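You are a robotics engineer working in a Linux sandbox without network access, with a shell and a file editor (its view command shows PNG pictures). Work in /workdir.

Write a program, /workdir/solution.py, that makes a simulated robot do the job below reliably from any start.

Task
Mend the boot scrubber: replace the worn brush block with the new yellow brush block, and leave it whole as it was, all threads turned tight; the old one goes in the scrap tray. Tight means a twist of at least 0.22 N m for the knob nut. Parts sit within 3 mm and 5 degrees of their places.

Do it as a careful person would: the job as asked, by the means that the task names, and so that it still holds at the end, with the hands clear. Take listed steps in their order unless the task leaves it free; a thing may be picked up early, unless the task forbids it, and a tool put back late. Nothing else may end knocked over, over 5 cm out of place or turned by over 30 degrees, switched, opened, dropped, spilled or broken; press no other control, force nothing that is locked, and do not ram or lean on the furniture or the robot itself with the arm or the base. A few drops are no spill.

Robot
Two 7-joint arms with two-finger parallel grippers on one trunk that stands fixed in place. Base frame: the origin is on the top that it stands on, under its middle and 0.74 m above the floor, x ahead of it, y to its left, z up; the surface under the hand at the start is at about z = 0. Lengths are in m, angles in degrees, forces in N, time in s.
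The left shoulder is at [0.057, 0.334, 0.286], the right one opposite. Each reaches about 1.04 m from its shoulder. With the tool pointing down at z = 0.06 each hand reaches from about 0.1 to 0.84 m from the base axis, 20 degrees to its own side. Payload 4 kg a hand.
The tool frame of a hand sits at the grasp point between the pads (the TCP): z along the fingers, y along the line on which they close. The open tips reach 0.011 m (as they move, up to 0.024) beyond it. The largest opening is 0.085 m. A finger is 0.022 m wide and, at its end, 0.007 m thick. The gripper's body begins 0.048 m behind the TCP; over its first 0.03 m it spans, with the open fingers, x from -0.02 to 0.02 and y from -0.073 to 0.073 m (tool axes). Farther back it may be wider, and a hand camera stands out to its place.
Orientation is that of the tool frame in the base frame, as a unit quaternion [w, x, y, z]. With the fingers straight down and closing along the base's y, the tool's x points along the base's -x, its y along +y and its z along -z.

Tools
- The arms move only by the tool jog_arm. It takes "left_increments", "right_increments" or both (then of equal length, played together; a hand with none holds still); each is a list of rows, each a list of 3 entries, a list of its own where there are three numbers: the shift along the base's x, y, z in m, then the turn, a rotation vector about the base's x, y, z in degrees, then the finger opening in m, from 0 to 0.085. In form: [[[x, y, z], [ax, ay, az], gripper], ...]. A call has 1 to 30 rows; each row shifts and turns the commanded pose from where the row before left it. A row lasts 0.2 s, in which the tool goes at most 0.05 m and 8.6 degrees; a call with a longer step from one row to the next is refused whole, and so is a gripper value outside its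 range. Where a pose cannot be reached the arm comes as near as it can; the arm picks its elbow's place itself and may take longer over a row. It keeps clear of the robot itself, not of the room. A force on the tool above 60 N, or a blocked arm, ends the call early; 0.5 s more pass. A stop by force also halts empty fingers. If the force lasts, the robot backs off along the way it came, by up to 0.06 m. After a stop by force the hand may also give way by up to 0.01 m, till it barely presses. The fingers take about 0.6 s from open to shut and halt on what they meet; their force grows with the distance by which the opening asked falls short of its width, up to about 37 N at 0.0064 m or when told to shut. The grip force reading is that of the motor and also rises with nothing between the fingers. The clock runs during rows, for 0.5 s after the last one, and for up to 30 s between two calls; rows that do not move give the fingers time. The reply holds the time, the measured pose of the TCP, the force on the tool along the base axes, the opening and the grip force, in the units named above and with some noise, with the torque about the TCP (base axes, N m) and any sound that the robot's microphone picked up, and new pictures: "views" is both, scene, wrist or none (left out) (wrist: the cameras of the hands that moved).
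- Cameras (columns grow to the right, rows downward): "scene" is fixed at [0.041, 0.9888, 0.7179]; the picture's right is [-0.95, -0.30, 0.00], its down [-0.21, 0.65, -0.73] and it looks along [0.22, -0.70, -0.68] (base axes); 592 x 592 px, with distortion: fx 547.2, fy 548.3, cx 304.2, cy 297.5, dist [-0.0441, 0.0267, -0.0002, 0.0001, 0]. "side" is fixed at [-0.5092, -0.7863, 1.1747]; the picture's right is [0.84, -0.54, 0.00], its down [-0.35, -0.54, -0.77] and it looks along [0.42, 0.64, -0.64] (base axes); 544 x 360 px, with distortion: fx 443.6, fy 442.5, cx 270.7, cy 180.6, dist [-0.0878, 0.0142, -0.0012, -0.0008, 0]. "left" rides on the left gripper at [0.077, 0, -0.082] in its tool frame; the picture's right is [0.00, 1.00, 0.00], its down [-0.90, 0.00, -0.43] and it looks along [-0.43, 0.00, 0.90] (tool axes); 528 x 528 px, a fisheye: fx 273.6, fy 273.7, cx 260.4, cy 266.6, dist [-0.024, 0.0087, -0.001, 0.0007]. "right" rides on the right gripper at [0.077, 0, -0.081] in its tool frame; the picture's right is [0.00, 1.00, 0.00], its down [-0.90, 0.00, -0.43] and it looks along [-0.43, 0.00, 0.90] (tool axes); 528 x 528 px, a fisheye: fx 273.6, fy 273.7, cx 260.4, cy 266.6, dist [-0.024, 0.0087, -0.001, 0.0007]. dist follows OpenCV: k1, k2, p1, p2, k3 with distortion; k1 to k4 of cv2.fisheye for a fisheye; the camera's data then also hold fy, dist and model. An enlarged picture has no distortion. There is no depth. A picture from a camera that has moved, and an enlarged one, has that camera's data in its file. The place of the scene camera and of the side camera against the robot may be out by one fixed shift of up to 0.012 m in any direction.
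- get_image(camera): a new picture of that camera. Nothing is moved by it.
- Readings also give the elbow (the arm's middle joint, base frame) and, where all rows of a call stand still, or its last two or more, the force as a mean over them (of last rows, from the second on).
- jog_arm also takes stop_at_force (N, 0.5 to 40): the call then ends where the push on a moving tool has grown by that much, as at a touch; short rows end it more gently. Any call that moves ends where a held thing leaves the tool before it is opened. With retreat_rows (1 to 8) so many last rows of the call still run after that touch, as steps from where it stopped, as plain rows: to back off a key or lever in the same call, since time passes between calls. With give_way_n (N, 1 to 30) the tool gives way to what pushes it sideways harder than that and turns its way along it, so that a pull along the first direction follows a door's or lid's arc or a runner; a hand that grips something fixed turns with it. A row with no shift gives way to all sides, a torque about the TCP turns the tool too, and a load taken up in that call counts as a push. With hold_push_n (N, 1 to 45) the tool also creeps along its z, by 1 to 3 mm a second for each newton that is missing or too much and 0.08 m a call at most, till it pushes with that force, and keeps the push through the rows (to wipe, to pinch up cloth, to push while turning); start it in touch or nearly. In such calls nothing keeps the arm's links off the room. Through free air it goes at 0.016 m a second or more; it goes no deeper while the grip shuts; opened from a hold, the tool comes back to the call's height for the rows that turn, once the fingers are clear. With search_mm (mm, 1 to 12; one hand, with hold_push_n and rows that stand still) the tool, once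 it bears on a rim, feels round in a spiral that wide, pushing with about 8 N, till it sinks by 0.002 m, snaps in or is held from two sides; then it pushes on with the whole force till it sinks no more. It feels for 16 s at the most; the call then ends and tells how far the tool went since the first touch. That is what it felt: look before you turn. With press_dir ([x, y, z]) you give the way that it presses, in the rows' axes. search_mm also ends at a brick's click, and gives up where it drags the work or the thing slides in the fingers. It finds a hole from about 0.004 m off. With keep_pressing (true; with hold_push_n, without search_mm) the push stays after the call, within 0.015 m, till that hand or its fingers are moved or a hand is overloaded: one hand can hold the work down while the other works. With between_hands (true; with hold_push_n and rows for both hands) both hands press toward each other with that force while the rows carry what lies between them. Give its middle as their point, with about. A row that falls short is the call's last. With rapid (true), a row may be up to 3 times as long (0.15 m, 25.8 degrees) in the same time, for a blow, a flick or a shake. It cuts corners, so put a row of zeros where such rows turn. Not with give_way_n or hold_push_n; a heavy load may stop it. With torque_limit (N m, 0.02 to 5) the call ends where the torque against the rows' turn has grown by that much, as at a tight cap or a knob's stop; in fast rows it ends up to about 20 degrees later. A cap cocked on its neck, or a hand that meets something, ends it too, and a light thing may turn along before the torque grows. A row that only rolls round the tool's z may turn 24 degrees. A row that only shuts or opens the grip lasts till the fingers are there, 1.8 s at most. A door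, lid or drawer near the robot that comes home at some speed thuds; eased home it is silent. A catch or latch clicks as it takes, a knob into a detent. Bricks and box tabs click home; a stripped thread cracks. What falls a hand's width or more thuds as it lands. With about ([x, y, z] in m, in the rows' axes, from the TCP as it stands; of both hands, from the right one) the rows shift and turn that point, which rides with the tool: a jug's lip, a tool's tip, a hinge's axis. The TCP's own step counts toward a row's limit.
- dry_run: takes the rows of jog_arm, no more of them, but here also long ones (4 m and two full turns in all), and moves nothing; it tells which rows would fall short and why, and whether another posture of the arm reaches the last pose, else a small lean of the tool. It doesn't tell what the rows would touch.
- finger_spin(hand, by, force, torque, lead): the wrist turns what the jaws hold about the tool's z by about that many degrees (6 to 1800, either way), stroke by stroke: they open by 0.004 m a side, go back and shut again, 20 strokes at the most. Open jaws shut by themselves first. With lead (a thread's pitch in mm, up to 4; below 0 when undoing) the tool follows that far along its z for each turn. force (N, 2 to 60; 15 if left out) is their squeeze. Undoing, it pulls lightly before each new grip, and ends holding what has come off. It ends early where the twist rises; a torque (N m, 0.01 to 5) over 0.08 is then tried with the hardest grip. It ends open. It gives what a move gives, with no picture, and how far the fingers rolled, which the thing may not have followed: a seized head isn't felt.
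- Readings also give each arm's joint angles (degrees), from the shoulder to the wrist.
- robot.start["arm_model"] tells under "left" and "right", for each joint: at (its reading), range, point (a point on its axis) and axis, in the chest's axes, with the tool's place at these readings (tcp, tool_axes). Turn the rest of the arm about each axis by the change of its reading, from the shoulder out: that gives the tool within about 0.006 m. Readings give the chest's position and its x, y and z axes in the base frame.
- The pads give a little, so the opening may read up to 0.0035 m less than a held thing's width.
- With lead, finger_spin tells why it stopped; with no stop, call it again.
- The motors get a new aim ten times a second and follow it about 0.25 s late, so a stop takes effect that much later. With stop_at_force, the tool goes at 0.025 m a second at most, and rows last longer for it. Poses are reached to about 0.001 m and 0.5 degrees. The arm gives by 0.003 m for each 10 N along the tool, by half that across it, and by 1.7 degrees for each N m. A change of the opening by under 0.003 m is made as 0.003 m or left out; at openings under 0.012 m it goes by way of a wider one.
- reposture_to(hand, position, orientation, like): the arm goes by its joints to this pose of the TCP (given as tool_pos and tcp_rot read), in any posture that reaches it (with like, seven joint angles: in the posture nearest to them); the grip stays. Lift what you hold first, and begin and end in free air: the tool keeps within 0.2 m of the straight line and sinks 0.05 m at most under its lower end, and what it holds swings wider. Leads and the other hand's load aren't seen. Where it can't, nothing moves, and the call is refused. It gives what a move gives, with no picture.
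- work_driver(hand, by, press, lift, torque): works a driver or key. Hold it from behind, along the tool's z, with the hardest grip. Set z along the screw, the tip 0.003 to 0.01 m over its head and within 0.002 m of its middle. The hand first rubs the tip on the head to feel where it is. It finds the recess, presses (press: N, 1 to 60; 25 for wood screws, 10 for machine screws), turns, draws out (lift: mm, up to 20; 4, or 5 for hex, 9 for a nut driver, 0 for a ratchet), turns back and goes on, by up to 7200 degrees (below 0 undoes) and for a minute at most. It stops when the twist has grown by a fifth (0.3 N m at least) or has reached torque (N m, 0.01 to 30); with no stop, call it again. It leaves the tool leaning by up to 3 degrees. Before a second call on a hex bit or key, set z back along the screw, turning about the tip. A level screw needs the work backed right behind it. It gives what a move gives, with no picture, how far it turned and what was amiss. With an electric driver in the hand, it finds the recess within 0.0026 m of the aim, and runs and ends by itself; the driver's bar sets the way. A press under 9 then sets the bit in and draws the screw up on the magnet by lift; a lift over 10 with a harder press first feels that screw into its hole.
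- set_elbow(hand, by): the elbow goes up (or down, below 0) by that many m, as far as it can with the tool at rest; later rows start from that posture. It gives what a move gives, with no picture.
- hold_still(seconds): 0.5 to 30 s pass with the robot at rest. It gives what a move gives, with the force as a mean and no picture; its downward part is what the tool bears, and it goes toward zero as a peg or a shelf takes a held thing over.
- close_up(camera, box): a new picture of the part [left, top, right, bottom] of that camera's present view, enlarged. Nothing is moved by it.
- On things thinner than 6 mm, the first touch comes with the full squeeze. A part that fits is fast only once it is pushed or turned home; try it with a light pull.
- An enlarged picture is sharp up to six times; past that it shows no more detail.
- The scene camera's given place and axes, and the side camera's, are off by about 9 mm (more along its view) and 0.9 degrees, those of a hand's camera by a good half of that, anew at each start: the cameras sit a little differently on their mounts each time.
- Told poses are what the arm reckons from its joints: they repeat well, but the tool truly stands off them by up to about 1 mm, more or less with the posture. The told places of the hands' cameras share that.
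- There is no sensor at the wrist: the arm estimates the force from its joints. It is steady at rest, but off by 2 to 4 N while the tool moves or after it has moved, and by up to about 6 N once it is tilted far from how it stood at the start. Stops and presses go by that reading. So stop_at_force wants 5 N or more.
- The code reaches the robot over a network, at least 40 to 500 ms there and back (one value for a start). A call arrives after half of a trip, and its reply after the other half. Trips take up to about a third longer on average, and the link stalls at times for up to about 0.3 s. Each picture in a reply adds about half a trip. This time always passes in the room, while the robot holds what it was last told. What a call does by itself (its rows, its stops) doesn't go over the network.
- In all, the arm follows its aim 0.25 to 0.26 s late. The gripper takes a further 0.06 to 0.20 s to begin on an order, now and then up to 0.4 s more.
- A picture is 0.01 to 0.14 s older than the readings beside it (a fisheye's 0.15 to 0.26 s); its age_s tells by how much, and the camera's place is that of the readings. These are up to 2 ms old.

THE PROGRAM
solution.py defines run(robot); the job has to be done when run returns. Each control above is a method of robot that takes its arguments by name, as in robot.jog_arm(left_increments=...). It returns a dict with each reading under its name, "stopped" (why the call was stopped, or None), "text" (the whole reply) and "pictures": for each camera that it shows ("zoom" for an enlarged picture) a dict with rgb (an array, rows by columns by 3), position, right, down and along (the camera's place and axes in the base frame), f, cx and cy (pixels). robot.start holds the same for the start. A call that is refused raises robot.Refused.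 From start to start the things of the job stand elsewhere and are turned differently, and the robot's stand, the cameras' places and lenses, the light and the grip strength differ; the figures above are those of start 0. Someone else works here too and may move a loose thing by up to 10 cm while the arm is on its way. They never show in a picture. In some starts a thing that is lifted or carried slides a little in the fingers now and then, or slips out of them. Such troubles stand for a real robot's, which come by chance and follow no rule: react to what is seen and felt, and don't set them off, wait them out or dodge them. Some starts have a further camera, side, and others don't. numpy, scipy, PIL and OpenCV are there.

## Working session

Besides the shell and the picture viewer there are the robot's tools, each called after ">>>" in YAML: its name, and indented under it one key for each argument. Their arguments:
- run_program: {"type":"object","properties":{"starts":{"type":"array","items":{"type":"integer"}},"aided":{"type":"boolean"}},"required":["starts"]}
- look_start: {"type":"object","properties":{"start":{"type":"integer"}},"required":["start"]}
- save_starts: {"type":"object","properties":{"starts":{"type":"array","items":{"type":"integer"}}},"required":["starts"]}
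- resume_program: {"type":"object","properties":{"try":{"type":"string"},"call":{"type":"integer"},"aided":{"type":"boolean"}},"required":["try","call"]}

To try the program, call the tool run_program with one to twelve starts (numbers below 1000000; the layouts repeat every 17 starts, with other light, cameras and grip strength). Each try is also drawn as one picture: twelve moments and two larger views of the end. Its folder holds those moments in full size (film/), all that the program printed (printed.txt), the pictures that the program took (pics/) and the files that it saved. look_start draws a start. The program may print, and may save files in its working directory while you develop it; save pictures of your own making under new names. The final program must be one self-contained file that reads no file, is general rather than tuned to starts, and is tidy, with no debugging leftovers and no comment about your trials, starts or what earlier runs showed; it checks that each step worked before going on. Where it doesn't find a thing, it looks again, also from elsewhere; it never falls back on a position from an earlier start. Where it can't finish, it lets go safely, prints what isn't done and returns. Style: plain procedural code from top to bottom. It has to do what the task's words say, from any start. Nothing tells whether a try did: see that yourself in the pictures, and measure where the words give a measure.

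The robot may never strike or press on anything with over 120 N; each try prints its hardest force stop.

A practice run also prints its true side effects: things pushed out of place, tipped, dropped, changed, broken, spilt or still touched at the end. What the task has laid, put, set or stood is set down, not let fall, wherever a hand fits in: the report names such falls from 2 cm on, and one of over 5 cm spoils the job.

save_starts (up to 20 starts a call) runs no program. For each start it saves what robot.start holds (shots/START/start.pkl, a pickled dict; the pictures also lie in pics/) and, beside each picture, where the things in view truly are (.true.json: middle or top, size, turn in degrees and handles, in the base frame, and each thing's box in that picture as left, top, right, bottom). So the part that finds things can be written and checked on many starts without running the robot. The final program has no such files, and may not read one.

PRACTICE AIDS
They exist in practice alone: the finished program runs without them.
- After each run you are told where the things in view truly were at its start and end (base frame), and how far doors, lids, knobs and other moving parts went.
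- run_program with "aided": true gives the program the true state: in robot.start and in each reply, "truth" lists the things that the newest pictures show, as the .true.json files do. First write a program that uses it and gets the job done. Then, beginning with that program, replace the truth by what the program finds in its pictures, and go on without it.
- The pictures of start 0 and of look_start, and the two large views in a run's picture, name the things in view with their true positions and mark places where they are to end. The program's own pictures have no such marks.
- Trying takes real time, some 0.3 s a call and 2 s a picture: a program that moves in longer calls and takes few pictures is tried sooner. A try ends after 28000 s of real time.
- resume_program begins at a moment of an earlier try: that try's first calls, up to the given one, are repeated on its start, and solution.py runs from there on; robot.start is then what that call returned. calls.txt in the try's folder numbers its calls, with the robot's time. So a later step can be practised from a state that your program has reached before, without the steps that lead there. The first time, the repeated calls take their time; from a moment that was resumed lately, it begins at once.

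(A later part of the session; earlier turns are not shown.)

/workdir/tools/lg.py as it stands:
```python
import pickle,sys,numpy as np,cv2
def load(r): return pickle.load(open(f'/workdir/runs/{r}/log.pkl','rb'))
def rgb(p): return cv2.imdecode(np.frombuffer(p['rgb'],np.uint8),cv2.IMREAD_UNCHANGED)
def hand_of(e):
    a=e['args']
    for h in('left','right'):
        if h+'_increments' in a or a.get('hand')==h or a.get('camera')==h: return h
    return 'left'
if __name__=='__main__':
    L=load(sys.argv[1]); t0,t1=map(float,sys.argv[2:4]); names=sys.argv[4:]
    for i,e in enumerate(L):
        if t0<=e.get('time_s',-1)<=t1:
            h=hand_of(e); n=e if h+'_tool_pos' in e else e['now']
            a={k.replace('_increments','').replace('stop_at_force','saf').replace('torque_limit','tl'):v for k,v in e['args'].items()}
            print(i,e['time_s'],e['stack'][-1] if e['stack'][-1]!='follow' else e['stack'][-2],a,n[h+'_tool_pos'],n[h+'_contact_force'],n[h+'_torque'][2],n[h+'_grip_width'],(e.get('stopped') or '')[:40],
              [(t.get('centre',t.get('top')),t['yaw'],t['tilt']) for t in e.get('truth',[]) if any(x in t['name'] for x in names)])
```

```bash
cd /workdir && python3 - <<'E'
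import numpy as np
R={132:[(.403,.169,170),(.396,.132,169),(.411,.208,-10),(.403,.17,169),(.523,.147),(.283,.191)],
133:[(.211,.129,-97),(.249,.124,-97),(.172,.134,82),(.21,.129,-98),(.226,.25),(.195,.008)],
134:[(.236,.276,-89),(.274,.276,-89),(.197,.275,-89),(.235,.276,-89),(.233,.398),(.239,.154)],
135:[(.231,-.023,-43),(.257,.005,-43),(.204,-.052,137),(.231,-.024,-43),(.141,.06),(.32,-.106)],
136:[(.25,.217,-93),(.288,.215,-93),(.211,.219,87),(.249,.216,-93),(.256,.339),(.244,.095)],
138:[(.292,.323,-114),(.327,.307,-114),(.256,.339,-114),(.293,.324,-114),(.342,.434),(.243,.212)],
139:[(.257,.257,-107),(.294,.246,-107),(.22,.268,73),(.257,.258,-107),(.293,.374),(.222,.14)],
144:[(.185,-.064,-74),(.222,-.053,-74),(.147,-.075,106),(.184,-.065,-74),(.151,.053),(.218,-.181)],
147:[(.252,.317,-68),(.287,.332,-68),(.216,.303,112),(.251,.318,-68),(.206,.43),(.297,.204)],
150:[(.212,.129,-97),(.25,.124,-97),(.173,.134,83),(.211,.13,-97),(.227,.25),(.197,.008)],
151:[(.237,.276,-89),(.275,.277,-89),(.198,.275,-89),(.236,.276,-89),(.234,.398),(.239,.154)],
153:[(.253,.218,-91),(.292,.217,-91),(.214,.219,89),(.253,.219,-91),(.256,.34),(.251,.096)]}
for s,(b,k,n,f,n1,n2) in R.items():
    a=np.radians(b[2]); M=np.array([[np.cos(a),np.sin(a)],[-np.sin(a),np.cos(a)]])
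    L=lambda p:M@(np.array(p[:2])-b[:2])*1000
    e=[np.hypot(*(np.abs(L(p))-t)) for p,t in ((k,(0,39)),(n,(0,39)),(f,(0,0)),(n1,(122,0)),(n2,(122,0)))]
    print(s,np.round(e,1),[(p[2]-b[2]+90)%180-90 for p in (k,n,f)])
E
ls runs/020_start134/pics | head -5; ls runs/020_start134/pics | wc -l; awk '$2>660 && $2<790 && $3=="get_image"' runs/020_start134/calls.txt; awk '$2>335 && $2<420 && $3=="get_image"' runs/020_start135/calls.txt; cat tools/tq3.py | head -30
```

```text
132 [1.4 1.4 1.  0.8 0.8] [-1, 0, -1]
133 [0.8 0.4 1.  0.2 1.1] [0, -1, -1]
134 [1.2 0.3 1.  0.9 0.9] [0, 0, 0]
135 [0.8 0.6 1.  0.8 0.3] [0, 0, 0]
136 [0.9 0.1 1.4 0.4 0.4] [0, 0, 0]
138 [0.6 0.4 1.4 0.6 0.8] [0, 0, 0]
139 [0.5 0.5 1.  0.5 0.7] [0, 0, 0]
144 [0.5 0.6 1.4 0.5 0.7] [0, 0, 0]
147 [1.2 0.6 1.4 0.3 0.7] [0, 0, 0]
150 [0.8 0.4 1.4 0.2 0.2] [0, 0, 0]
151 [1.  0.3 1.  0.9 0.1] [0, 0, 0]
153 [0.3 0.3 1.  0.9 0.1] [0, 0, 0]
000_left.json
000_left.png
000_right.json
000_right.png
000_scene.json
312
# true height of each nut (from the rounded truth over many strokes): at the start, at first tightening, at the end
import sys,glob; sys.path.insert(0,'/workdir/tools')
from lg import *
for r in sorted(sum([glob.glob('/workdir/runs/%s*'%a) for a in sys.argv[1:]],[])):
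    r=r.split('/')[-1]; L=load(r); Y={}; T={}; Z={}; M={}; hard={}
    for k,e in enumerate(L):
        st=e['stack']
        if e['call']=='jog_arm' and 'swing' in st and not('probe' in st and k>200):
            h=hand_of(e); n=(e['label'].split(' ')[1][:3],'off' if 'unscrew' in st or 'probe' in st else 'on'); ns=[t for t in e.get('truth',[]) if t['name']=='knob nut']
            t=min(ns,key=lambda t:np.linalg.norm(np.array(t['centre'][:2])-e[h+'_tool_pos'][:2])); y=t['yaw']; s=1 if n[1]=='on' else -1
            T[n]=T.get(n,0)+s*((s*(Y.get(n,y)-y)+100)%360-100); Y[n]=y; M[n]=max(M.get(n,0),T[n])
            if 300<T[n] or -1800<T[n]<=0 and s<0: Z.setdefault(n,[]).append(t['centre'][2]*1000+T[n]*1.25/360)
    o=[]
    for n in sorted(Z):
        lo,hi=max(Z[n])-.5,min(Z[n])+.5; d=T[n]*1.25/360*(n[1]=='on')
        o.append('%s %.2f..%.2f'%(n[0] if n[1]=='off' else '->',lo-d,hi-d)+(' n=%d max%d |'%(T[n],M[n]) if n[1]=='on' else ''))
    print(r[-2:],*o)
```

```bash
cd /workdir && awk '$2>660 && $2<810 && /get_image/' runs/020_start134/calls.txt | tr '\n' ';'; echo; awk '$2>335 && $2<430 && /get_image/' runs/020_start135/calls.txt| tr '\n' ';'; echo; ls runs/020_start134/pics | grep png | sed -n '55,85p' | tr '\n' ' '; cat runs/020_start134/pics/$(ls runs/020_start134/pics | grep json | sed -n 60p) | tr -d ' \n' | cut -c1-500
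```

```text
365 668.7 s get_image;367 670.5 s get_image;369 672.2 s get_image;376 681.4 s get_image;379 690.1 s get_image;381 692.0 s get_image;389 714.1 s get_image;395 734.6 s get_image;397 736.6 s get_image;411 768.0 s get_image;413 770.0 s get_image;441 805.3 s get_image;442 805.9 s get_image;444 808.1 s get_image;
161 336.5 s get_image;166 347.1 s get_image;182 397.5 s get_image;184 399.8 s get_image;187 403.4 s get_image;199 419.9 s get_image;
286_right.png 294_right.png 296_right.png 298_right.png 326_right.png 334_right.png 339_left.png 342_left.png 378_left.png 384_left.png 389_right.png 391_right.png 407_right.png 408_right.png 411_right.png 413_right.png 415_right.png 422_right.png 425_right.png 427_right.png 436_right.png 442_right.png 444_right.png 459_right.png 461_right.png 490_right.png 491_right.png 493_right.png 495_right.png 497_right.png 504_right.png {"position":[0.5905,-0.0722,0.2752],"right":[0.3677,-0.93,-0.001],"down":[-0.8396,-0.3324,0.4297],"along":[-0.4,-0.1572,-0.9029],"f":273.6,"cx":260.4,"cy":266.6,"fy":273.7,"dist":[-0.024,0.0087,-0.001,0.0007],"model":"fisheye","age_s":0.228}
```

```bash
cd /workdir && cat > tools/pics_at.py <<'E'
import sys,glob,os
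from PIL import Image,ImageDraw
def pics(run,t0,t1):
    d='/workdir/runs/'+run
    T=[float(l.split()[1]) for l in open(d+'/calls.txt') if 'get_image' in l]
    P=sorted([p for p in glob.glob(d+'/pics/*.png') if not os.path.basename(p).startswith('000')],key=lambda p:int(os.path.basename(p).split('_')[0]))
    assert len(T)==len(P),(len(T),len(P))
    return [(t,p) for t,p in zip(T,P) if t0<=t<=t1]
if __name__=='__main__':
    a=sys.argv[1:]; L=[]
    for i in range(0,len(a),3): L+=[(a[i][-3:],)+x for x in pics(a[i],float(a[i+1]),float(a[i+2]))]
    w=4;S=Image.new('RGB',(380*w,380*((len(L)+w-1)//w)))
    for i,(r,t,p) in enumerate(L):
        im=Image.open(p).convert('RGB').crop((54,20,474,440)).resize((380,380)); ImageDraw.Draw(im).text((4,4),f'{r} {t}',fill=(255,255,0)); S.paste(im,(380*(i%w),380*(i//w)))
    S.save('/workdir/view/b.png')
E
python3 tools/pics_at.py 020_start134 689 771 020_start135 336 404
```

```text
(no output)
```

View /workdir/view/b.png

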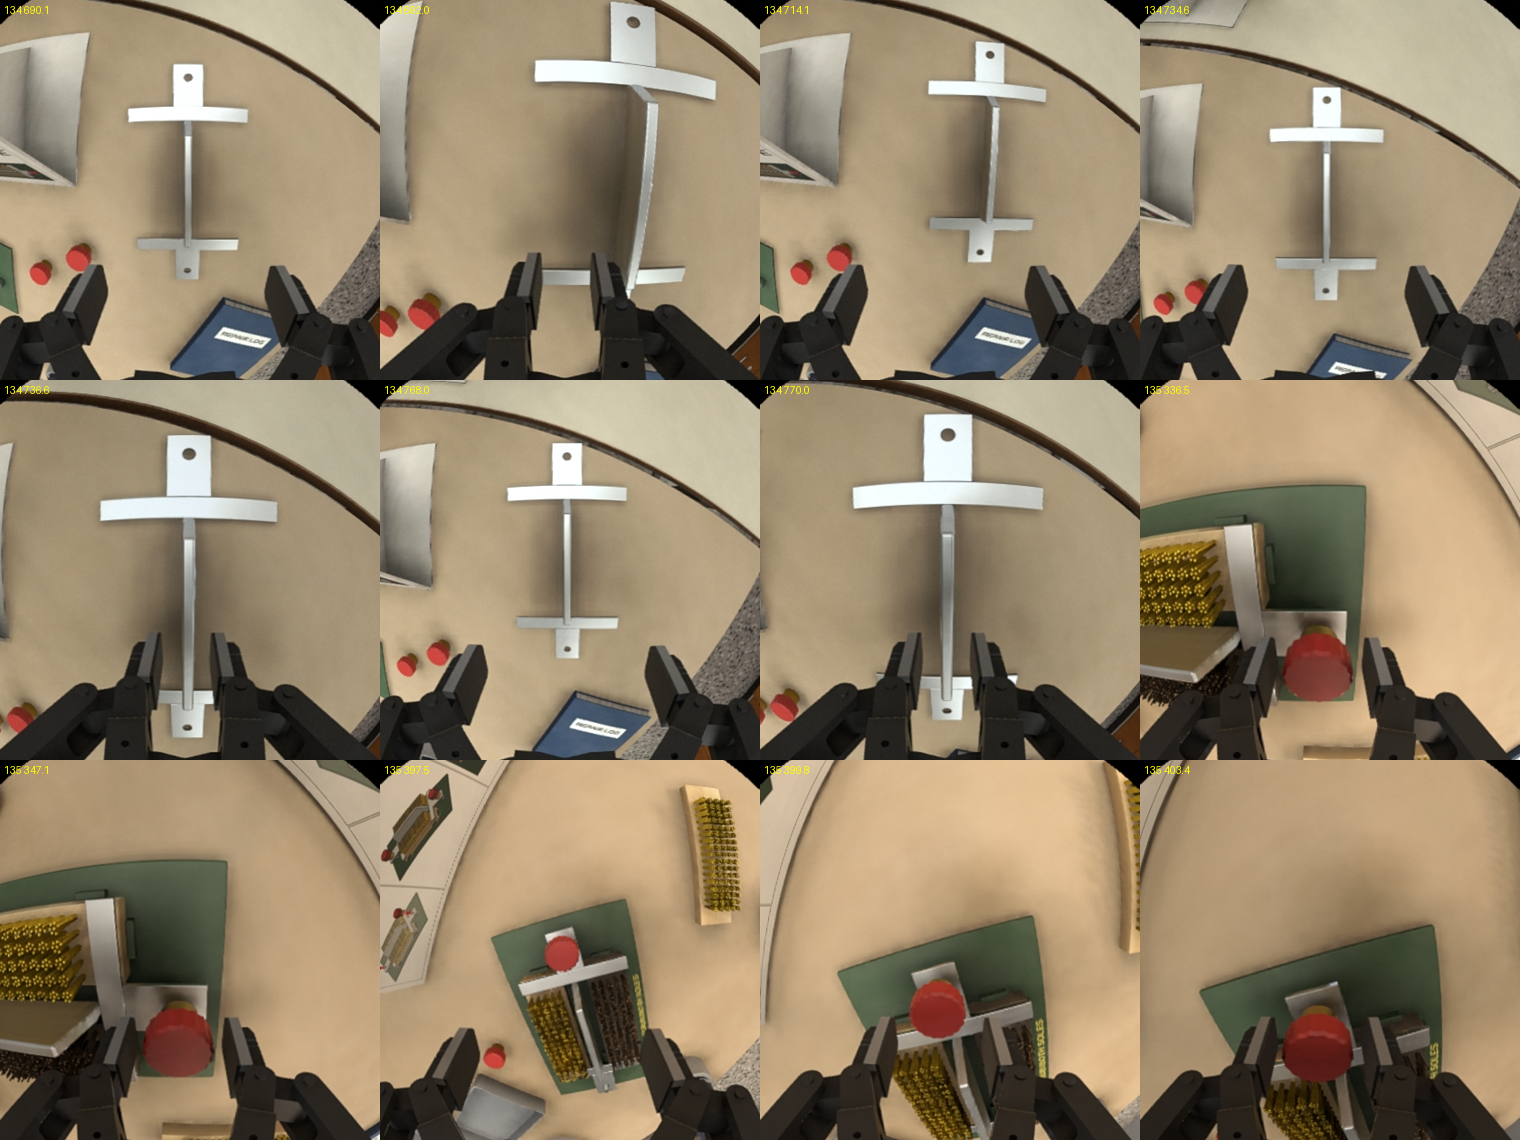

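```bash
cd /workdir && cat tools/lg.py | head -30; cat > tools/creep.py <<'E'
import sys,glob; sys.path.insert(0,'/workdir/tools')
from lg import *
for r in sorted(sum([glob.glob('/workdir/runs/%s*'%a) for a in sys.argv[1:]],[])):
    r=r.split('/')[-1]; L=load(r); first=prev=None; lab=None; o=[]; cur=None
    def ends(b):
        a=np.radians(b['yaw']); d=0.122*np.array([np.cos(a),np.sin(a)]); c=np.array(b['centre'][:2]); return np.array([c+d,c-d])*1000
    for e in L+[{'label':'end'}]:
        if e['label']!=lab:
            if cur is not None and prev is not None and np.linalg.norm(cur-prev,axis=1).max()>1.6: o.append('%s %s'%(lab,np.round(cur-prev).astype(int).tolist()))
            prev=cur if cur is not None else None; lab=e['label']
        for t in e.get('truth') or []:
            if t['name']=='scrubber base':
                cur=ends(t)
                if first is None: first=prev=cur
    if first is not None and np.linalg.norm(cur-first,axis=1).max()>2.5: print(r,int(r.split('start')[1])%17,np.round(np.linalg.norm(cur-first,axis=1),1),' | '.join(o))
E
python3 tools/creep.py 016 017 018
```

```text
import pickle,sys,numpy as np,cv2
def load(r): return pickle.load(open(f'/workdir/runs/{r}/log.pkl','rb'))
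def rgb(p): return cv2.imdecode(np.frombuffer(p['rgb'],np.uint8),cv2.IMREAD_UNCHANGED)
def hand_of(e):
    a=e['args']
    for h in('left','right'):
        if h+'_increments' in a or a.get('hand')==h or a.get('camera')==h: return h
    return 'left'
if __name__=='__main__':
    L=load(sys.argv[1]); t0,t1=map(float,sys.argv[2:4]); names=sys.argv[4:]
    for i,e in enumerate(L):
        if t0<=e.get('time_s',-1)<=t1:
            h=hand_of(e); n=e if h+'_tool_pos' in e else e['now']
            a={k.replace('_increments','').replace('stop_at_force','saf').replace('torque_limit','tl'):v for k,v in e['args'].items()}
            print(i,e['time_s'],e['stack'][-1] if e['stack'][-1]!='follow' else e['stack'][-2],a,n[h+'_tool_pos'],n[h+'_contact_force'],n[h+'_torque'][2],n[h+'_grip_width'],(e.get('stopped') or '')[:40],
              [(t.get('centre',t.get('top')),t['yaw'],t['tilt']) for t in e.get('truth',[]) if any(x in t['name'] for x in names)])
017_start71 3 [0.6 4.1] swing first nut [[2, -1], [-2, 1]]
017_start88 3 [1.  5.3] swing first nut [[2, -1], [-2, 1]]
017_start96 11 [4.9 1.2] swing second nut [[-2, -1], [2, 1]] | swing second nut [[-2, -2], [2, 0]] | shut_on first nut [[2, 1], [-2, -1]] | swing first nut [[-2, -1], [2, 1]] | shut_on first nut [[2, 1], [-2, -1]]
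018_start113 11 [8.3 1.6] swing second nut [[-2, -1], [2, 1]] | swing second nut [[-3, -1], [1, 1]]
018_start86 1 [4.1 0.5] swing second nut [[0, 2], [0, -2]]
```

```bash
cd /workdir && python3 - <<'E'
import sys; sys.path.insert(0,'tools')
from lg import *
L=load('018_start113'); last=None
for i,e in enumerate(L):
    tr=e.get('truth') or []
    b=[t for t in tr if t['name']=='scrubber base']
    if not b: continue
    k=(tuple(b[0]['centre'][:2]),b[0]['yaw'])
    if k!=last:
        h=hand_of(e); n=e if h+'_tool_pos' in e else e['now']
        print(i,e.get('time_s'),'/'.join(e['stack'][-3:]),e['label'][-10:],h[0],k,n[h+'_contact_force'])
    last=k
E
```

```text
0 1.2 run/run/follow run  l ((0.256, 0.32), -66.0) [0.9, 1.2, -1.1]
160 384.6 regrip/shut_on/set_jaws second nut l ((0.255, 0.32), -66.0) [2.1, 0.1, -0.5]
176 419.5 unscrew/swing/follow second nut l ((0.256, 0.32), -66.0) [-0.9, -2.7, -0.3]
185 437.7 regrip/shut_on/set_jaws second nut l ((0.255, 0.32), -66.0) [2.5, 0.9, -0.2]
186 441.0 unscrew/swing/follow second nut l ((0.256, 0.32), -66.0) [-2.0, -2.5, -0.1]
444 978.7 run_down/swing/follow second nut l ((0.255, 0.32), -66.0) [2.0, 2.1, 7.1]
449 990.1 run_down/swing/follow second nut l ((0.255, 0.32), -67.0) [-2.4, 4.2, 1.5]
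454 1001.5 run_down/swing/follow second nut l ((0.255, 0.319), -67.0) [-3.3, 3.1, 1.9]
464 1024.0 run_down/swing/follow second nut l ((0.254, 0.319), -67.0) [-2.2, 4.0, 1.7]
469 1035.5 run_down/swing/follow second nut l ((0.254, 0.318), -67.0) [-0.9, 3.0, 0.9]
474 1045.9 run_down/swing/follow second nut l ((0.253, 0.318), -68.0) [0.0, 2.0, -0.6]
479 1056.7 run_down/swing/follow second nut l ((0.253, 0.317), -68.0) [-1.5, 2.5, 2.6]
```

>>> run_program:
  starts: [1003,2417,5562,7789,13004,24681,40127,77713,123457,345678,654321,999331]

```text
start 1003: the program ran to its end; ended at 1194 s after 635 calls; force stops 0; side effects: none; picture: runs/021_start1003/film.png
truly, at the start (base frame, m): scrubber base middle [0.254, 0.218, 0.021], turned -91.0 degrees; yellow brush block middle [0.293, 0.217, 0.029], turned -91.0 degrees; yellow brush block middle [0.173, -0.063, 0.022], turned -10.0 degrees; clamp frame middle [0.254, 0.218, 0.048], turned -91.0 degrees; knob nut middle [0.256, 0.34, 0.045], turned -91.0 degrees; knob nut middle [0.252, 0.096, 0.045], turned -91.0 degrees; worn brush block middle [0.215, 0.219, 0.029], turned -91.0 degrees; scrap tray top [0.21, 0.595, 0.004], turned -90.0 degrees; leaflet middle [0.544, 0.233, 0.133], turned -94.0 degrees; scrap tray middle [0.21, 0.595, 0.018], turned -90.0 degrees
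truly, at the end (base frame, m): scrubber base middle [0.254, 0.218, 0.021], turned -91.0 degrees; yellow brush block middle [0.293, 0.217, 0.029], turned -91.0 degrees; yellow brush block middle [0.215, 0.219, 0.029], turned 89.0 degrees; clamp frame middle [0.254, 0.219, 0.048], turned -91.0 degrees; knob nut middle [0.256, 0.34, 0.045], turned -40.0 degrees; knob nut middle [0.252, 0.096, 0.045], turned 32.0 degrees; worn brush block middle [0.214, 0.596, 0.026], turned 90.0 degrees; scrap tray top [0.21, 0.595, 0.004], turned -90.0 degrees; scrap tray middle [0.21, 0.595, 0.018], turned -90.0 degrees
The scrubber is mended.

start 2417: the program ran to its end; ended at 1032 s after 589 calls; force stops 0; side effects: none; picture: runs/021_start2417/film.png
truly, at the start (base frame, m): scrubber base middle [0.259, 0.257, 0.021], turned -108.0 degrees; yellow brush block middle [0.296, 0.245, 0.029], turned -108.0 degrees; yellow brush block middle [0.257, -0.105, 0.022], turned 90.0 degrees; clamp frame middle [0.259, 0.257, 0.048], turned -108.0 degrees; knob nut middle [0.296, 0.373, 0.045], turned -108.0 degrees; knob nut middle [0.221, 0.141, 0.045], turned -108.0 degrees; worn brush block middle [0.222, 0.269, 0.029], turned -108.0 degrees; scrap tray top [0.26, 0.595, 0.004], turned -90.0 degrees; leaflet middle [0.58, 0.323, 0.133], turned -85.0 degrees; scrap tray middle [0.26, 0.595, 0.018], turned -90.0 degrees
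truly, at the end (base frame, m): scrubber base middle [0.258, 0.257, 0.021], turned -108.0 degrees; yellow brush block middle [0.295, 0.245, 0.029], turned -108.0 degrees; yellow brush block middle [0.222, 0.269, 0.029], turned 73.0 degrees; clamp frame middle [0.258, 0.257, 0.048], turned -108.0 degrees; knob nut middle [0.295, 0.373, 0.045], turned -131.0 degrees; knob nut middle [0.221, 0.14, 0.045], turned -62.0 degrees; worn brush block middle [0.262, 0.595, 0.026], turned 90.0 degrees; scrap tray top [0.26, 0.595, 0.004], turned -90.0 degrees; scrap tray middle [0.26, 0.595, 0.018], turned -90.0 degrees
The scrubber is mended.

start 5562: the program ran to its end; ended at 1195 s after 594 calls; force stops 0; side effects: none; picture: runs/021_start5562/film.png
truly, at the start (base frame, m): scrubber base middle [0.259, 0.257, 0.021], turned -108.0 degrees; yellow brush block middle [0.296, 0.245, 0.029], turned -108.0 degrees; yellow brush block middle [0.257, -0.105, 0.022], turned 90.0 degrees; clamp frame middle [0.259, 0.257, 0.048], turned -108.0 degrees; knob nut middle [0.296, 0.373, 0.045], turned -108.0 degrees; knob nut middle [0.221, 0.141, 0.045], turned -108.0 degrees; worn brush block middle [0.222, 0.269, 0.029], turned -108.0 degrees; scrap tray top [0.26, 0.595, 0.004], turned -90.0 degrees; leaflet middle [0.58, 0.323, 0.133], turned -85.0 degrees; scrap tray middle [0.26, 0.595, 0.018], turned -90.0 degrees
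truly, at the end (base frame, m): scrubber base middle [0.258, 0.257, 0.021], turned -107.0 degrees; yellow brush block middle [0.295, 0.245, 0.029], turned -107.0 degrees; yellow brush block middle [0.221, 0.269, 0.029], turned 73.0 degrees; clamp frame middle [0.258, 0.258, 0.048], turned -108.0 degrees; knob nut middle [0.295, 0.373, 0.045], turned -125.0 degrees; knob nut middle [0.221, 0.14, 0.045], turned -85.0 degrees; worn brush block middle [0.257, 0.596, 0.026], turned 90.0 degrees; scrap tray top [0.26, 0.595, 0.004], turned -90.0 degrees; scrap tray middle [0.26, 0.595, 0.018], turned -90.0 degrees
The scrubber is mended.

start 7789: the program ran to its end; ended at 1020 s after 593 calls; force stops 0; side effects: none; picture: runs/021_start7789/film.png
truly, at the start (base frame, m): scrubber base middle [0.259, 0.257, 0.021], turned -108.0 degrees; yellow brush block middle [0.296, 0.245, 0.029], turned -108.0 degrees; yellow brush block middle [0.257, -0.105, 0.022], turned 90.0 degrees; clamp frame middle [0.259, 0.257, 0.048], turned -108.0 degrees; knob nut middle [0.296, 0.373, 0.045], turned -108.0 degrees; knob nut middle [0.221, 0.141, 0.045], turned -108.0 degrees; worn brush block middle [0.222, 0.269, 0.029], turned -108.0 degrees; scrap tray top [0.26, 0.595, 0.004], turned -90.0 degrees; leaflet middle [0.58, 0.323, 0.133], turned -85.0 degrees; scrap tray middle [0.26, 0.595, 0.018], turned -90.0 degrees
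truly, at the end (base frame, m): scrubber base middle [0.258, 0.256, 0.021], turned -108.0 degrees; yellow brush block middle [0.295, 0.245, 0.029], turned -108.0 degrees; yellow brush block middle [0.221, 0.269, 0.029], turned 72.0 degrees; clamp frame middle [0.258, 0.257, 0.048], turned -108.0 degrees; knob nut middle [0.296, 0.372, 0.045], turned 19.0 degrees; knob nut middle [0.221, 0.14, 0.045], turned -68.0 degrees; worn brush block middle [0.263, 0.597, 0.026], turned 90.0 degrees; scrap tray top [0.26, 0.595, 0.004], turned -90.0 degrees; scrap tray middle [0.26, 0.595, 0.018], turned -90.0 degrees
The scrubber is mended.

start 13004: the program ran to its end; ended at 1186 s after 580 calls; force stops 0; side effects: none; picture: runs/021_start13004/film.png
truly, at the start (base frame, m): scrubber base middle [0.231, -0.023, 0.021], turned -43.0 degrees; yellow brush block middle [0.258, 0.005, 0.029], turned -43.0 degrees; yellow brush block middle [0.226, -0.301, 0.022], turned 131.0 degrees; clamp frame middle [0.231, -0.023, 0.048], turned -43.0 degrees; knob nut middle [0.142, 0.06, 0.045], turned -43.0 degrees; knob nut middle [0.32, -0.107, 0.045], turned -43.0 degrees; worn brush block middle [0.204, -0.052, 0.029], turned -43.0 degrees; scrap tray top [0.26, 0.295, 0.004], turned -90.0 degrees; leaflet middle [0.578, -0.152, 0.133], turned -85.0 degrees; scrap tray middle [0.26, 0.295, 0.018], turned -90.0 degrees
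truly, at the end (base frame, m): scrubber base middle [0.231, -0.023, 0.021], turned -43.0 degrees; yellow brush block middle [0.257, 0.005, 0.029], turned -43.0 degrees; yellow brush block middle [0.204, -0.052, 0.029], turned 137.0 degrees; clamp frame middle [0.231, -0.024, 0.048], turned -43.0 degrees; knob nut middle [0.142, 0.06, 0.045], turned -123.0 degrees; knob nut middle [0.32, -0.106, 0.045], turned -37.0 degrees; worn brush block middle [0.261, 0.302, 0.026], turned -91.0 degrees; scrap tray top [0.26, 0.295, 0.004], turned -90.0 degrees; repair log book middle [0.32, -0.635, 0.009], turned -93.0 degrees
The scrubber is mended.

start 24681: the program ran to its end; ended at 1255 s after 624 calls; force stops 0; side effects: none; picture: runs/021_start24681/film.png
truly, at the start (base frame, m): scrubber base middle [0.211, 0.129, 0.021], turned -97.0 degrees; yellow brush block middle [0.25, 0.124, 0.029], turned -97.0 degrees; yellow brush block middle [0.169, -0.142, 0.022], turned 40.0 degrees; clamp frame middle [0.211, 0.129, 0.048], turned -97.0 degrees; knob nut middle [0.227, 0.25, 0.045], turned -97.0 degrees; knob nut middle [0.196, 0.008, 0.045], turned -97.0 degrees; worn brush block middle [0.173, 0.134, 0.029], turned -97.0 degrees; scrap tray top [0.21, 0.545, 0.004], turned -90.0 degrees; scrap tray middle [0.21, 0.545, 0.018], turned -90.0 degrees; leaflet middle [0.505, 0.24, 0.133], turned -78.0 degrees
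truly, at the end (base frame, m): scrubber base middle [0.211, 0.129, 0.021], turned -97.0 degrees; yellow brush block middle [0.25, 0.125, 0.029], turned -97.0 degrees; yellow brush block middle [0.173, 0.135, 0.029], turned 83.0 degrees; clamp frame middle [0.211, 0.13, 0.048], turned -97.0 degrees; knob nut middle [0.227, 0.25, 0.045], turned -109.0 degrees; knob nut middle [0.196, 0.008, 0.045], turned -4.0 degrees; worn brush block middle [0.215, 0.545, 0.026], turned 90.0 degrees; scrap tray top [0.21, 0.545, 0.004], turned -90.0 degrees; scrap tray middle [0.21, 0.545, 0.018], turned -90.0 degrees
At 499 s: the worn block has slipped.
The scrubber is mended.

start 40127: the program ran to its end; ended at 1029 s after 618 calls; force stops 0; side effects: none; picture: runs/021_start40127/film.png
truly, at the start (base frame, m): scrubber base middle [0.192, -0.09, 0.021], turned -101.0 degrees; yellow brush block middle [0.23, -0.098, 0.029], turned -101.0 degrees; yellow brush block middle [0.253, -0.403, 0.022], turned -17.0 degrees; clamp frame middle [0.192, -0.09, 0.048], turned -101.0 degrees; knob nut middle [0.215, 0.029, 0.045], turned -101.0 degrees; knob nut middle [0.168, -0.21, 0.045], turned -101.0 degrees; worn brush block middle [0.153, -0.083, 0.029], turned -101.0 degrees; scrap tray top [0.21, 0.245, 0.004], turned -90.0 degrees; leaflet middle [0.52, -0.062, 0.133], turned -83.0 degrees; leaflet middle [0.836, -0.12, 0.133], turned 90.0 degrees
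truly, at the end (base frame, m): scrubber base middle [0.191, -0.09, 0.021], turned -101.0 degrees; yellow brush block middle [0.229, -0.097, 0.029], turned -101.0 degrees; yellow brush block middle [0.153, -0.082, 0.029], turned 79.0 degrees; clamp frame middle [0.191, -0.091, 0.048], turned -101.0 degrees; knob nut middle [0.215, 0.03, 0.045], turned -125.0 degrees; knob nut middle [0.168, -0.21, 0.045], turned -102.0 degrees; worn brush block middle [0.211, 0.248, 0.026], turned -90.0 degrees; scrap tray top [0.21, 0.245, 0.004], turned -90.0 degrees; repair log book middle [0.27, -0.685, 0.009], turned -93.0 degrees
The scrubber is mended.

start 77713: the program ran to its end; ended at 1214 s after 594 calls; force stops 0; side effects: none; picture: runs/021_start77713/film.png
truly, at the start (base frame, m): scrubber base middle [0.188, 0.032, 0.021], turned -91.0 degrees; yellow brush block middle [0.227, 0.031, 0.029], turned -91.0 degrees; yellow brush block middle [0.36, -0.361, 0.022], turned 149.0 degrees; clamp frame middle [0.188, 0.032, 0.048], turned -91.0 degrees; knob nut middle [0.19, 0.154, 0.045], turned -91.0 degrees; knob nut middle [0.187, -0.09, 0.045], turned -91.0 degrees; worn brush block middle [0.149, 0.032, 0.029], turned -91.0 degrees; scrap tray top [0.26, 0.395, 0.004], turned -90.0 degrees; leaflet middle [0.596, -0.115, 0.133], turned -92.0 degrees; scrap tray middle [0.26, 0.395, 0.018], turned -90.0 degrees
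truly, at the end (base frame, m): scrubber base middle [0.189, 0.032, 0.021], turned -91.0 degrees; yellow brush block middle [0.227, 0.031, 0.029], turned -91.0 degrees; yellow brush block middle [0.15, 0.033, 0.029], turned -91.0 degrees; clamp frame middle [0.188, 0.032, 0.048], turned -91.0 degrees; knob nut middle [0.19, 0.154, 0.045], turned -70.0 degrees; knob nut middle [0.187, -0.09, 0.045], turned -48.0 degrees; worn brush block middle [0.256, 0.399, 0.026], turned -90.0 degrees; scrap tray top [0.26, 0.395, 0.004], turned -90.0 degrees; repair log book middle [0.32, -0.535, 0.009], turned -93.0 degrees
At 461 s: there is no room for the hand at the worn block.
The scrubber is mended.

start 123457: the program ran to its end; ended at 1127 s after 617 calls; force stops 0; side effects: none; picture: runs/021_start123457/film.png
truly, at the start (base frame, m): scrubber base middle [0.259, 0.257, 0.021], turned -108.0 degrees; yellow brush block middle [0.296, 0.245, 0.029], turned -108.0 degrees; yellow brush block middle [0.257, -0.105, 0.022], turned 90.0 degrees; clamp frame middle [0.259, 0.257, 0.048], turned -108.0 degrees; knob nut middle [0.296, 0.373, 0.045], turned -108.0 degrees; knob nut middle [0.221, 0.141, 0.045], turned -108.0 degrees; worn brush block middle [0.222, 0.269, 0.029], turned -108.0 degrees; scrap tray top [0.26, 0.595, 0.004], turned -90.0 degrees; scrap tray middle [0.26, 0.595, 0.018], turned -90.0 degrees; leaflet middle [0.58, 0.323, 0.133], turned -85.0 degrees; repair log book middle [0.32, -0.335, 0.009], turned -93.0 degrees
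truly, at the end (base frame, m): scrubber base middle [0.259, 0.257, 0.021], turned -108.0 degrees; yellow brush block middle [0.295, 0.245, 0.029], turned -107.0 degrees; yellow brush block middle [0.221, 0.268, 0.029], turned 72.0 degrees; clamp frame middle [0.258, 0.258, 0.048], turned -108.0 degrees; knob nut middle [0.295, 0.373, 0.045], turned -87.0 degrees; knob nut middle [0.222, 0.14, 0.045], turned -79.0 degrees; worn brush block middle [0.261, 0.596, 0.026], turned 90.0 degrees; scrap tray top [0.26, 0.595, 0.004], turned -90.0 degrees; scrap tray middle [0.26, 0.595, 0.018], turned -90.0 degrees
The scrubber is mended.

start 345678: the program ran to its end; ended at 1137 s after 635 calls; force stops 0; side effects: none; picture: runs/021_start345678/film.png
truly, at the start (base frame, m): scrubber base middle [0.254, 0.218, 0.021], turned -91.0 degrees; yellow brush block middle [0.293, 0.217, 0.029], turned -91.0 degrees; yellow brush block middle [0.173, -0.063, 0.022], turned -10.0 degrees; clamp frame middle [0.254, 0.218, 0.048], turned -91.0 degrees; knob nut middle [0.256, 0.34, 0.045], turned -91.0 degrees; knob nut middle [0.252, 0.096, 0.045], turned -91.0 degrees; worn brush block middle [0.215, 0.219, 0.029], turned -91.0 degrees; scrap tray top [0.21, 0.595, 0.004], turned -90.0 degrees; leaflet middle [0.544, 0.233, 0.133], turned -94.0 degrees; scrap tray middle [0.21, 0.595, 0.018], turned -90.0 degrees
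truly, at the end (base frame, m): scrubber base middle [0.254, 0.218, 0.021], turned -91.0 degrees; yellow brush block middle [0.292, 0.217, 0.029], turned -91.0 degrees; yellow brush block middle [0.215, 0.219, 0.029], turned 89.0 degrees; clamp frame middle [0.253, 0.218, 0.048], turned -91.0 degrees; knob nut middle [0.256, 0.34, 0.045], turned -90.0 degrees; knob nut middle [0.251, 0.096, 0.045], turned 18.0 degrees; worn brush block middle [0.207, 0.595, 0.026], turned 90.0 degrees; scrap tray top [0.21, 0.595, 0.004], turned -90.0 degrees; scrap tray middle [0.21, 0.595, 0.018], turned -90.0 degrees
The scrubber is mended.

start 654321: the program ran to its end; ended at 1144 s after 635 calls; force stops 0; side effects: none; picture: runs/021_start654321/film.png
truly, at the start (base frame, m): scrubber base middle [0.184, -0.064, 0.021], turned -74.0 degrees; yellow brush block middle [0.222, -0.053, 0.029], turned -74.0 degrees; yellow brush block middle [0.219, -0.405, 0.022], turned -141.0 degrees; clamp frame middle [0.184, -0.064, 0.048], turned -74.0 degrees; knob nut middle [0.151, 0.053, 0.045], turned -74.0 degrees; knob nut middle [0.218, -0.181, 0.045], turned -74.0 degrees; worn brush block middle [0.147, -0.075, 0.029], turned -74.0 degrees; scrap tray top [0.26, 0.295, 0.004], turned -90.0 degrees; leaflet middle [0.555, -0.201, 0.133], turned -94.0 degrees; scrap tray middle [0.26, 0.295, 0.018], turned -90.0 degrees; repair log book middle [0.32, -0.635, 0.009], turned -93.0 degrees
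truly, at the end (base frame, m): scrubber base middle [0.184, -0.064, 0.021], turned -74.0 degrees; yellow brush block middle [0.221, -0.053, 0.029], turned -74.0 degrees; yellow brush block middle [0.146, -0.075, 0.029], turned 106.0 degrees; clamp frame middle [0.184, -0.065, 0.048], turned -74.0 degrees; knob nut middle [0.151, 0.053, 0.045], turned -50.0 degrees; knob nut middle [0.218, -0.181, 0.045], turned -25.0 degrees; worn brush block middle [0.261, 0.301, 0.026], turned -90.0 degrees; scrap tray top [0.26, 0.295, 0.004], turned -90.0 degrees; repair log book middle [0.32, -0.635, 0.009], turned -93.0 degrees
At 507 s: the left hand has no free way.
The scrubber is mended.

start 999331: the program ran to its end; ended at 1003 s after 578 calls; force stops 0; side effects: none; picture: runs/021_start999331/film.png
truly, at the start (base frame, m): scrubber base middle [0.259, 0.257, 0.021], turned -108.0 degrees; yellow brush block middle [0.296, 0.245, 0.029], turned -108.0 degrees; yellow brush block middle [0.257, -0.105, 0.022], turned 90.0 degrees; clamp frame middle [0.259, 0.257, 0.048], turned -108.0 degrees; knob nut middle [0.296, 0.373, 0.045], turned -108.0 degrees; knob nut middle [0.221, 0.141, 0.045], turned -108.0 degrees; worn brush block middle [0.222, 0.269, 0.029], turned -108.0 degrees; scrap tray top [0.26, 0.595, 0.004], turned -90.0 degrees; scrap tray middle [0.26, 0.595, 0.018], turned -90.0 degrees; leaflet middle [0.58, 0.323, 0.133], turned -85.0 degrees
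truly, at the end (base frame, m): scrubber base middle [0.257, 0.257, 0.021], turned -107.0 degrees; yellow brush block middle [0.294, 0.246, 0.029], turned -107.0 degrees; yellow brush block middle [0.22, 0.269, 0.029], turned 73.0 degrees; clamp frame middle [0.257, 0.258, 0.048], turned -107.0 degrees; knob nut middle [0.292, 0.374, 0.045], turned -124.0 degrees; knob nut middle [0.222, 0.14, 0.045], turned -65.0 degrees; worn brush block middle [0.258, 0.596, 0.026], turned 90.0 degrees; scrap tray top [0.26, 0.595, 0.004], turned -90.0 degrees; scrap tray middle [0.26, 0.595, 0.018], turned -90.0 degrees
At 885 s: there is no room for the hand at the first nut.
The scrubber is mended.
```

```bash
cd /workdir && python3 - <<'E'
import numpy as np,glob,sys
R={1003:[(.254,.218,-91),(.293,.217,-91),(.215,.219,89),(.254,.219,-91),(.256,.34),(.252,.096)],
2417:[(.258,.257,-108),(.295,.245,-108),(.222,.269,73),(.258,.257,-108),(.295,.373),(.221,.14)],
5562:[(.258,.257,-107),(.295,.245,-107),(.221,.269,73),(.258,.258,-108),(.295,.373),(.221,.14)],
7789:[(.258,.256,-108),(.295,.245,-108),(.221,.269,72),(.258,.257,-108),(.296,.372),(.221,.14)],
13004:[(.231,-.023,-43),(.257,.005,-43),(.204,-.052,137),(.231,-.024,-43),(.142,.06),(.32,-.106)],
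24681:[(.211,.129,-97),(.25,.125,-97),(.173,.135,83),(.211,.13,-97),(.227,.25),(.196,.008)],
40127:[(.191,-.09,-101),(.229,-.097,-101),(.153,-.082,79),(.191,-.091,-101),(.215,.03),(.168,-.21)],
77713:[(.189,.032,-91),(.227,.031,-91),(.15,.033,-91),(.188,.032,-91),(.19,.154),(.187,-.09)],
123457:[(.259,.257,-108),(.295,.245,-107),(.221,.268,72),(.258,.258,-108),(.295,.373),(.222,.14)],
345678:[(.254,.218,-91),(.292,.217,-91),(.215,.219,89),(.253,.218,-91),(.256,.34),(.251,.096)],
654321:[(.184,-.064,-74),(.221,-.053,-74),(.146,-.075,106),(.184,-.065,-74),(.151,.053),(.218,-.181)],
999331:[(.257,.257,-107),(.294,.246,-107),(.22,.269,73),(.257,.258,-107),(.292,.374),(.222,.14)]}
for s,(b,k,n,f,n1,n2) in R.items():
    a=np.radians(b[2]); M=np.array([[np.cos(a),np.sin(a)],[-np.sin(a),np.cos(a)]])
    L=lambda p:M@(np.array(p[:2])-b[:2])*1000
    e=[np.hypot(*(np.abs(L(p))-t)) for p,t in ((k,(0,39)),(n,(0,39)),(f,(0,0)),(n1,(122,0)),(n2,(122,0)))]
    print(s,np.round(e,1),[(p[2]-b[2]+90)%180-90 for p in (k,n,f)])
sys.path.insert(0,'tools')
from pics_at import pics
from PIL import Image,ImageDraw
T=[(str(s)+' end',sorted(glob.glob(f'runs/021_start{s}/film/*.png'))[-1]) for s in R]+[(f'24681 {t}',p) for t,p in pics('021_start24681',485,545)][:4]
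S=Image.new('RGB',(1520,1520))
for i,(l,p) in enumerate(T):
    im=Image.open(p).convert('RGB'); w,h=im.size; m=min(w,h)*0.38; im=im.crop((int(w/2-m),int(h/2-m),int(w/2+m),int(h/2+m))).resize((380,380)); ImageDraw.Draw(im).text((4,4),l,fill=(255,255,0)); S.paste(im,(380*(i%4),380*(i//4)))
S.save('view/c.png')
E
cmp solution.py runs/021_start1003/solution.py && cmp solution.py runs/019_start120/solution.py && echo same; grep -c -i "truth\|pickle\|open(" solution.py
```

```text
1003 [0.3 0.3 1.  0.1 0.1] [0, 0, 0]
2417 [0.1 1.1 0.  0.7 1.2] [0, 1, 0]
5562 [0.7 0.7 1.  1.5 1.4] [0, 0, -1]
7789 [1.1 1.  1.  0.3 0.7] [0, 0, 0]
13004 [0.8 0.6 1.  0.3 0.3] [0, 0, 0]
24681 [0.8 1.4 1.  1.1 0.2] [0, 0, 0]
40127 [0.5 0.6 1.  0.8 0.4] [0, 0, 0]
77713 [1.  0.3 1.  1.1 0.1] [0, 0, 0]
123457 [1.1 1.4 1.4 1.7 1.2] [1, 0, 0]
345678 [1.  0.3 1.  0.1 0.9] [0, 0, 0]
654321 [0.5 0.6 1.  0.7 0.5] [0, 0, 0]
999331 [0.5 0.7 1.  0.7 0.7] [0, 0, 0]
same
0
```

View /workdir/view/c.png

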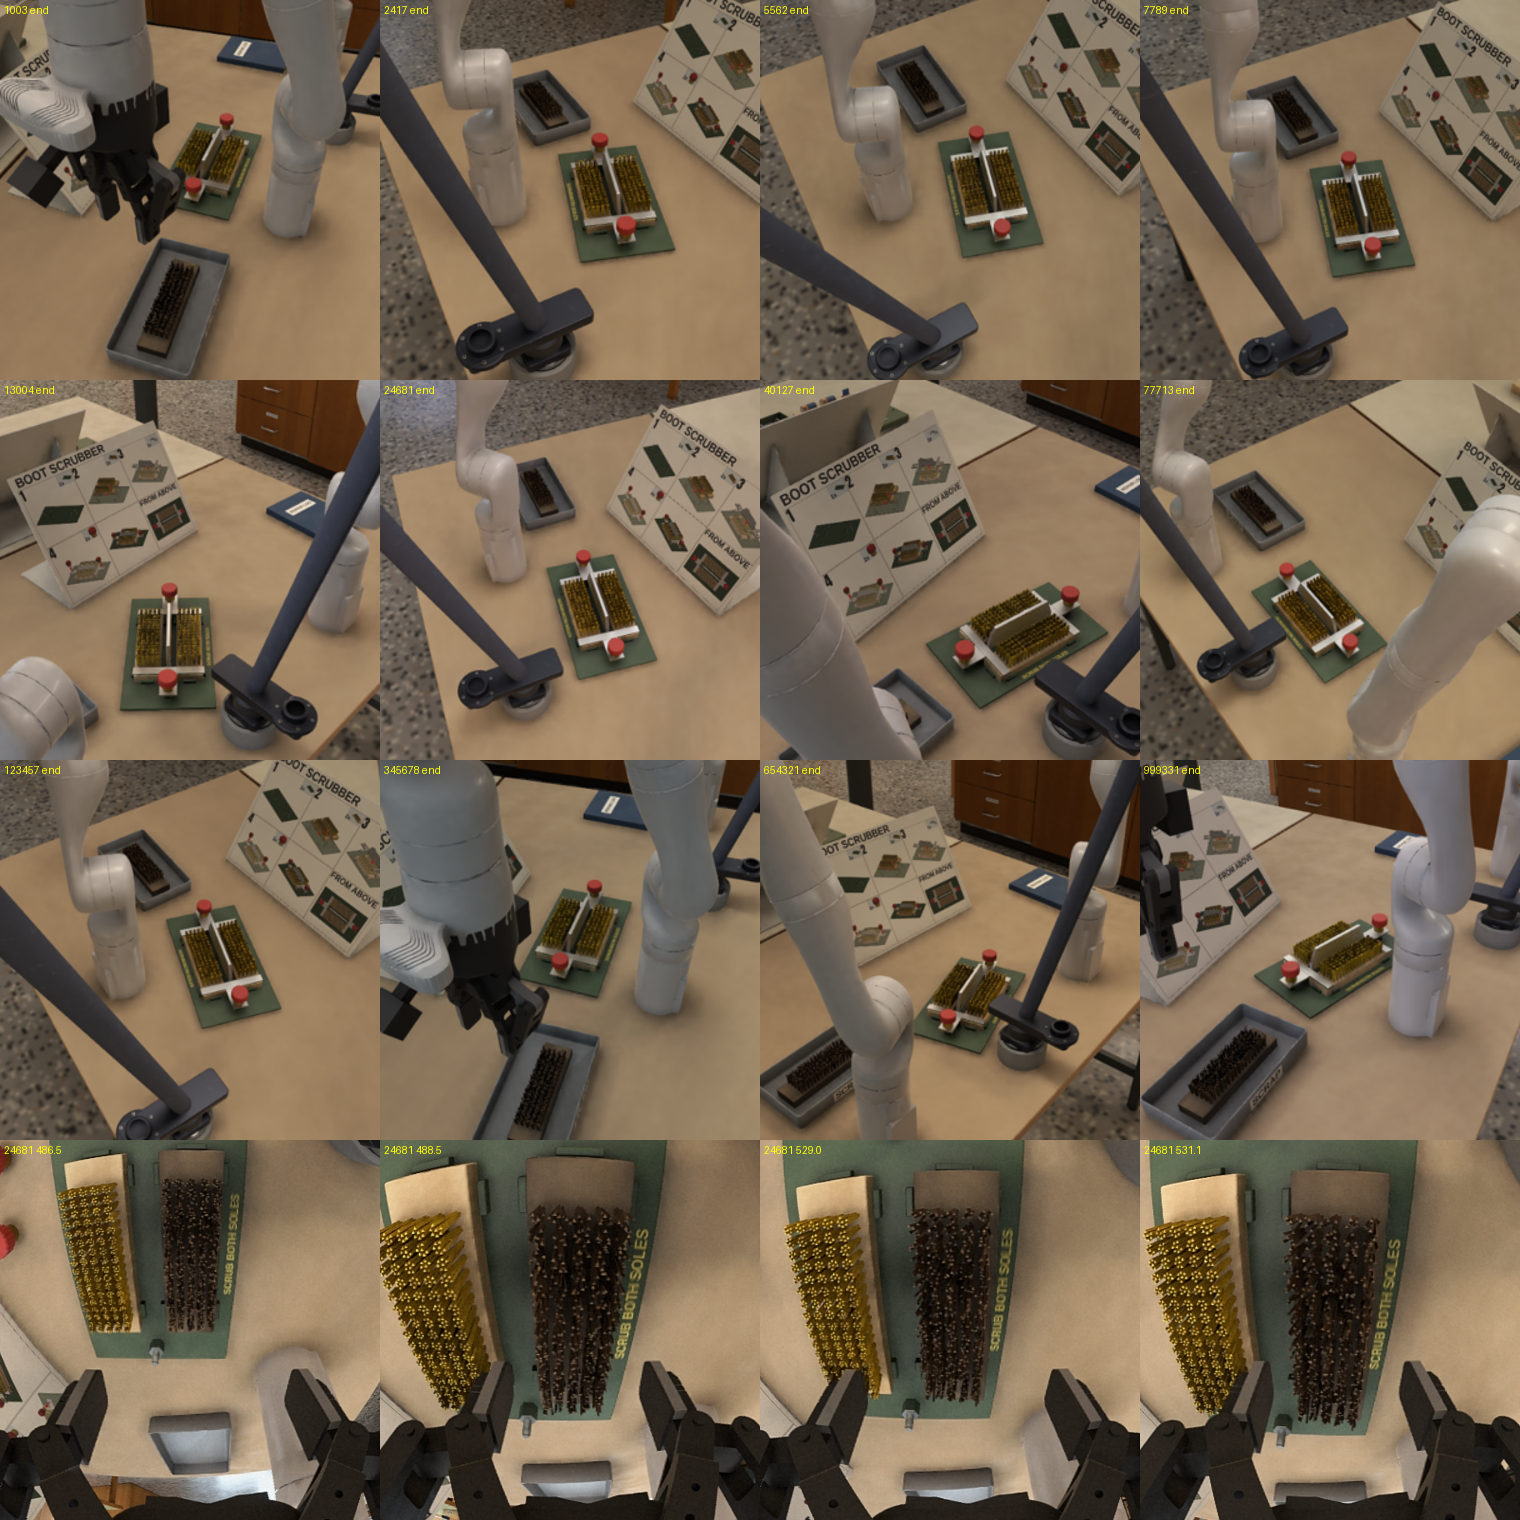

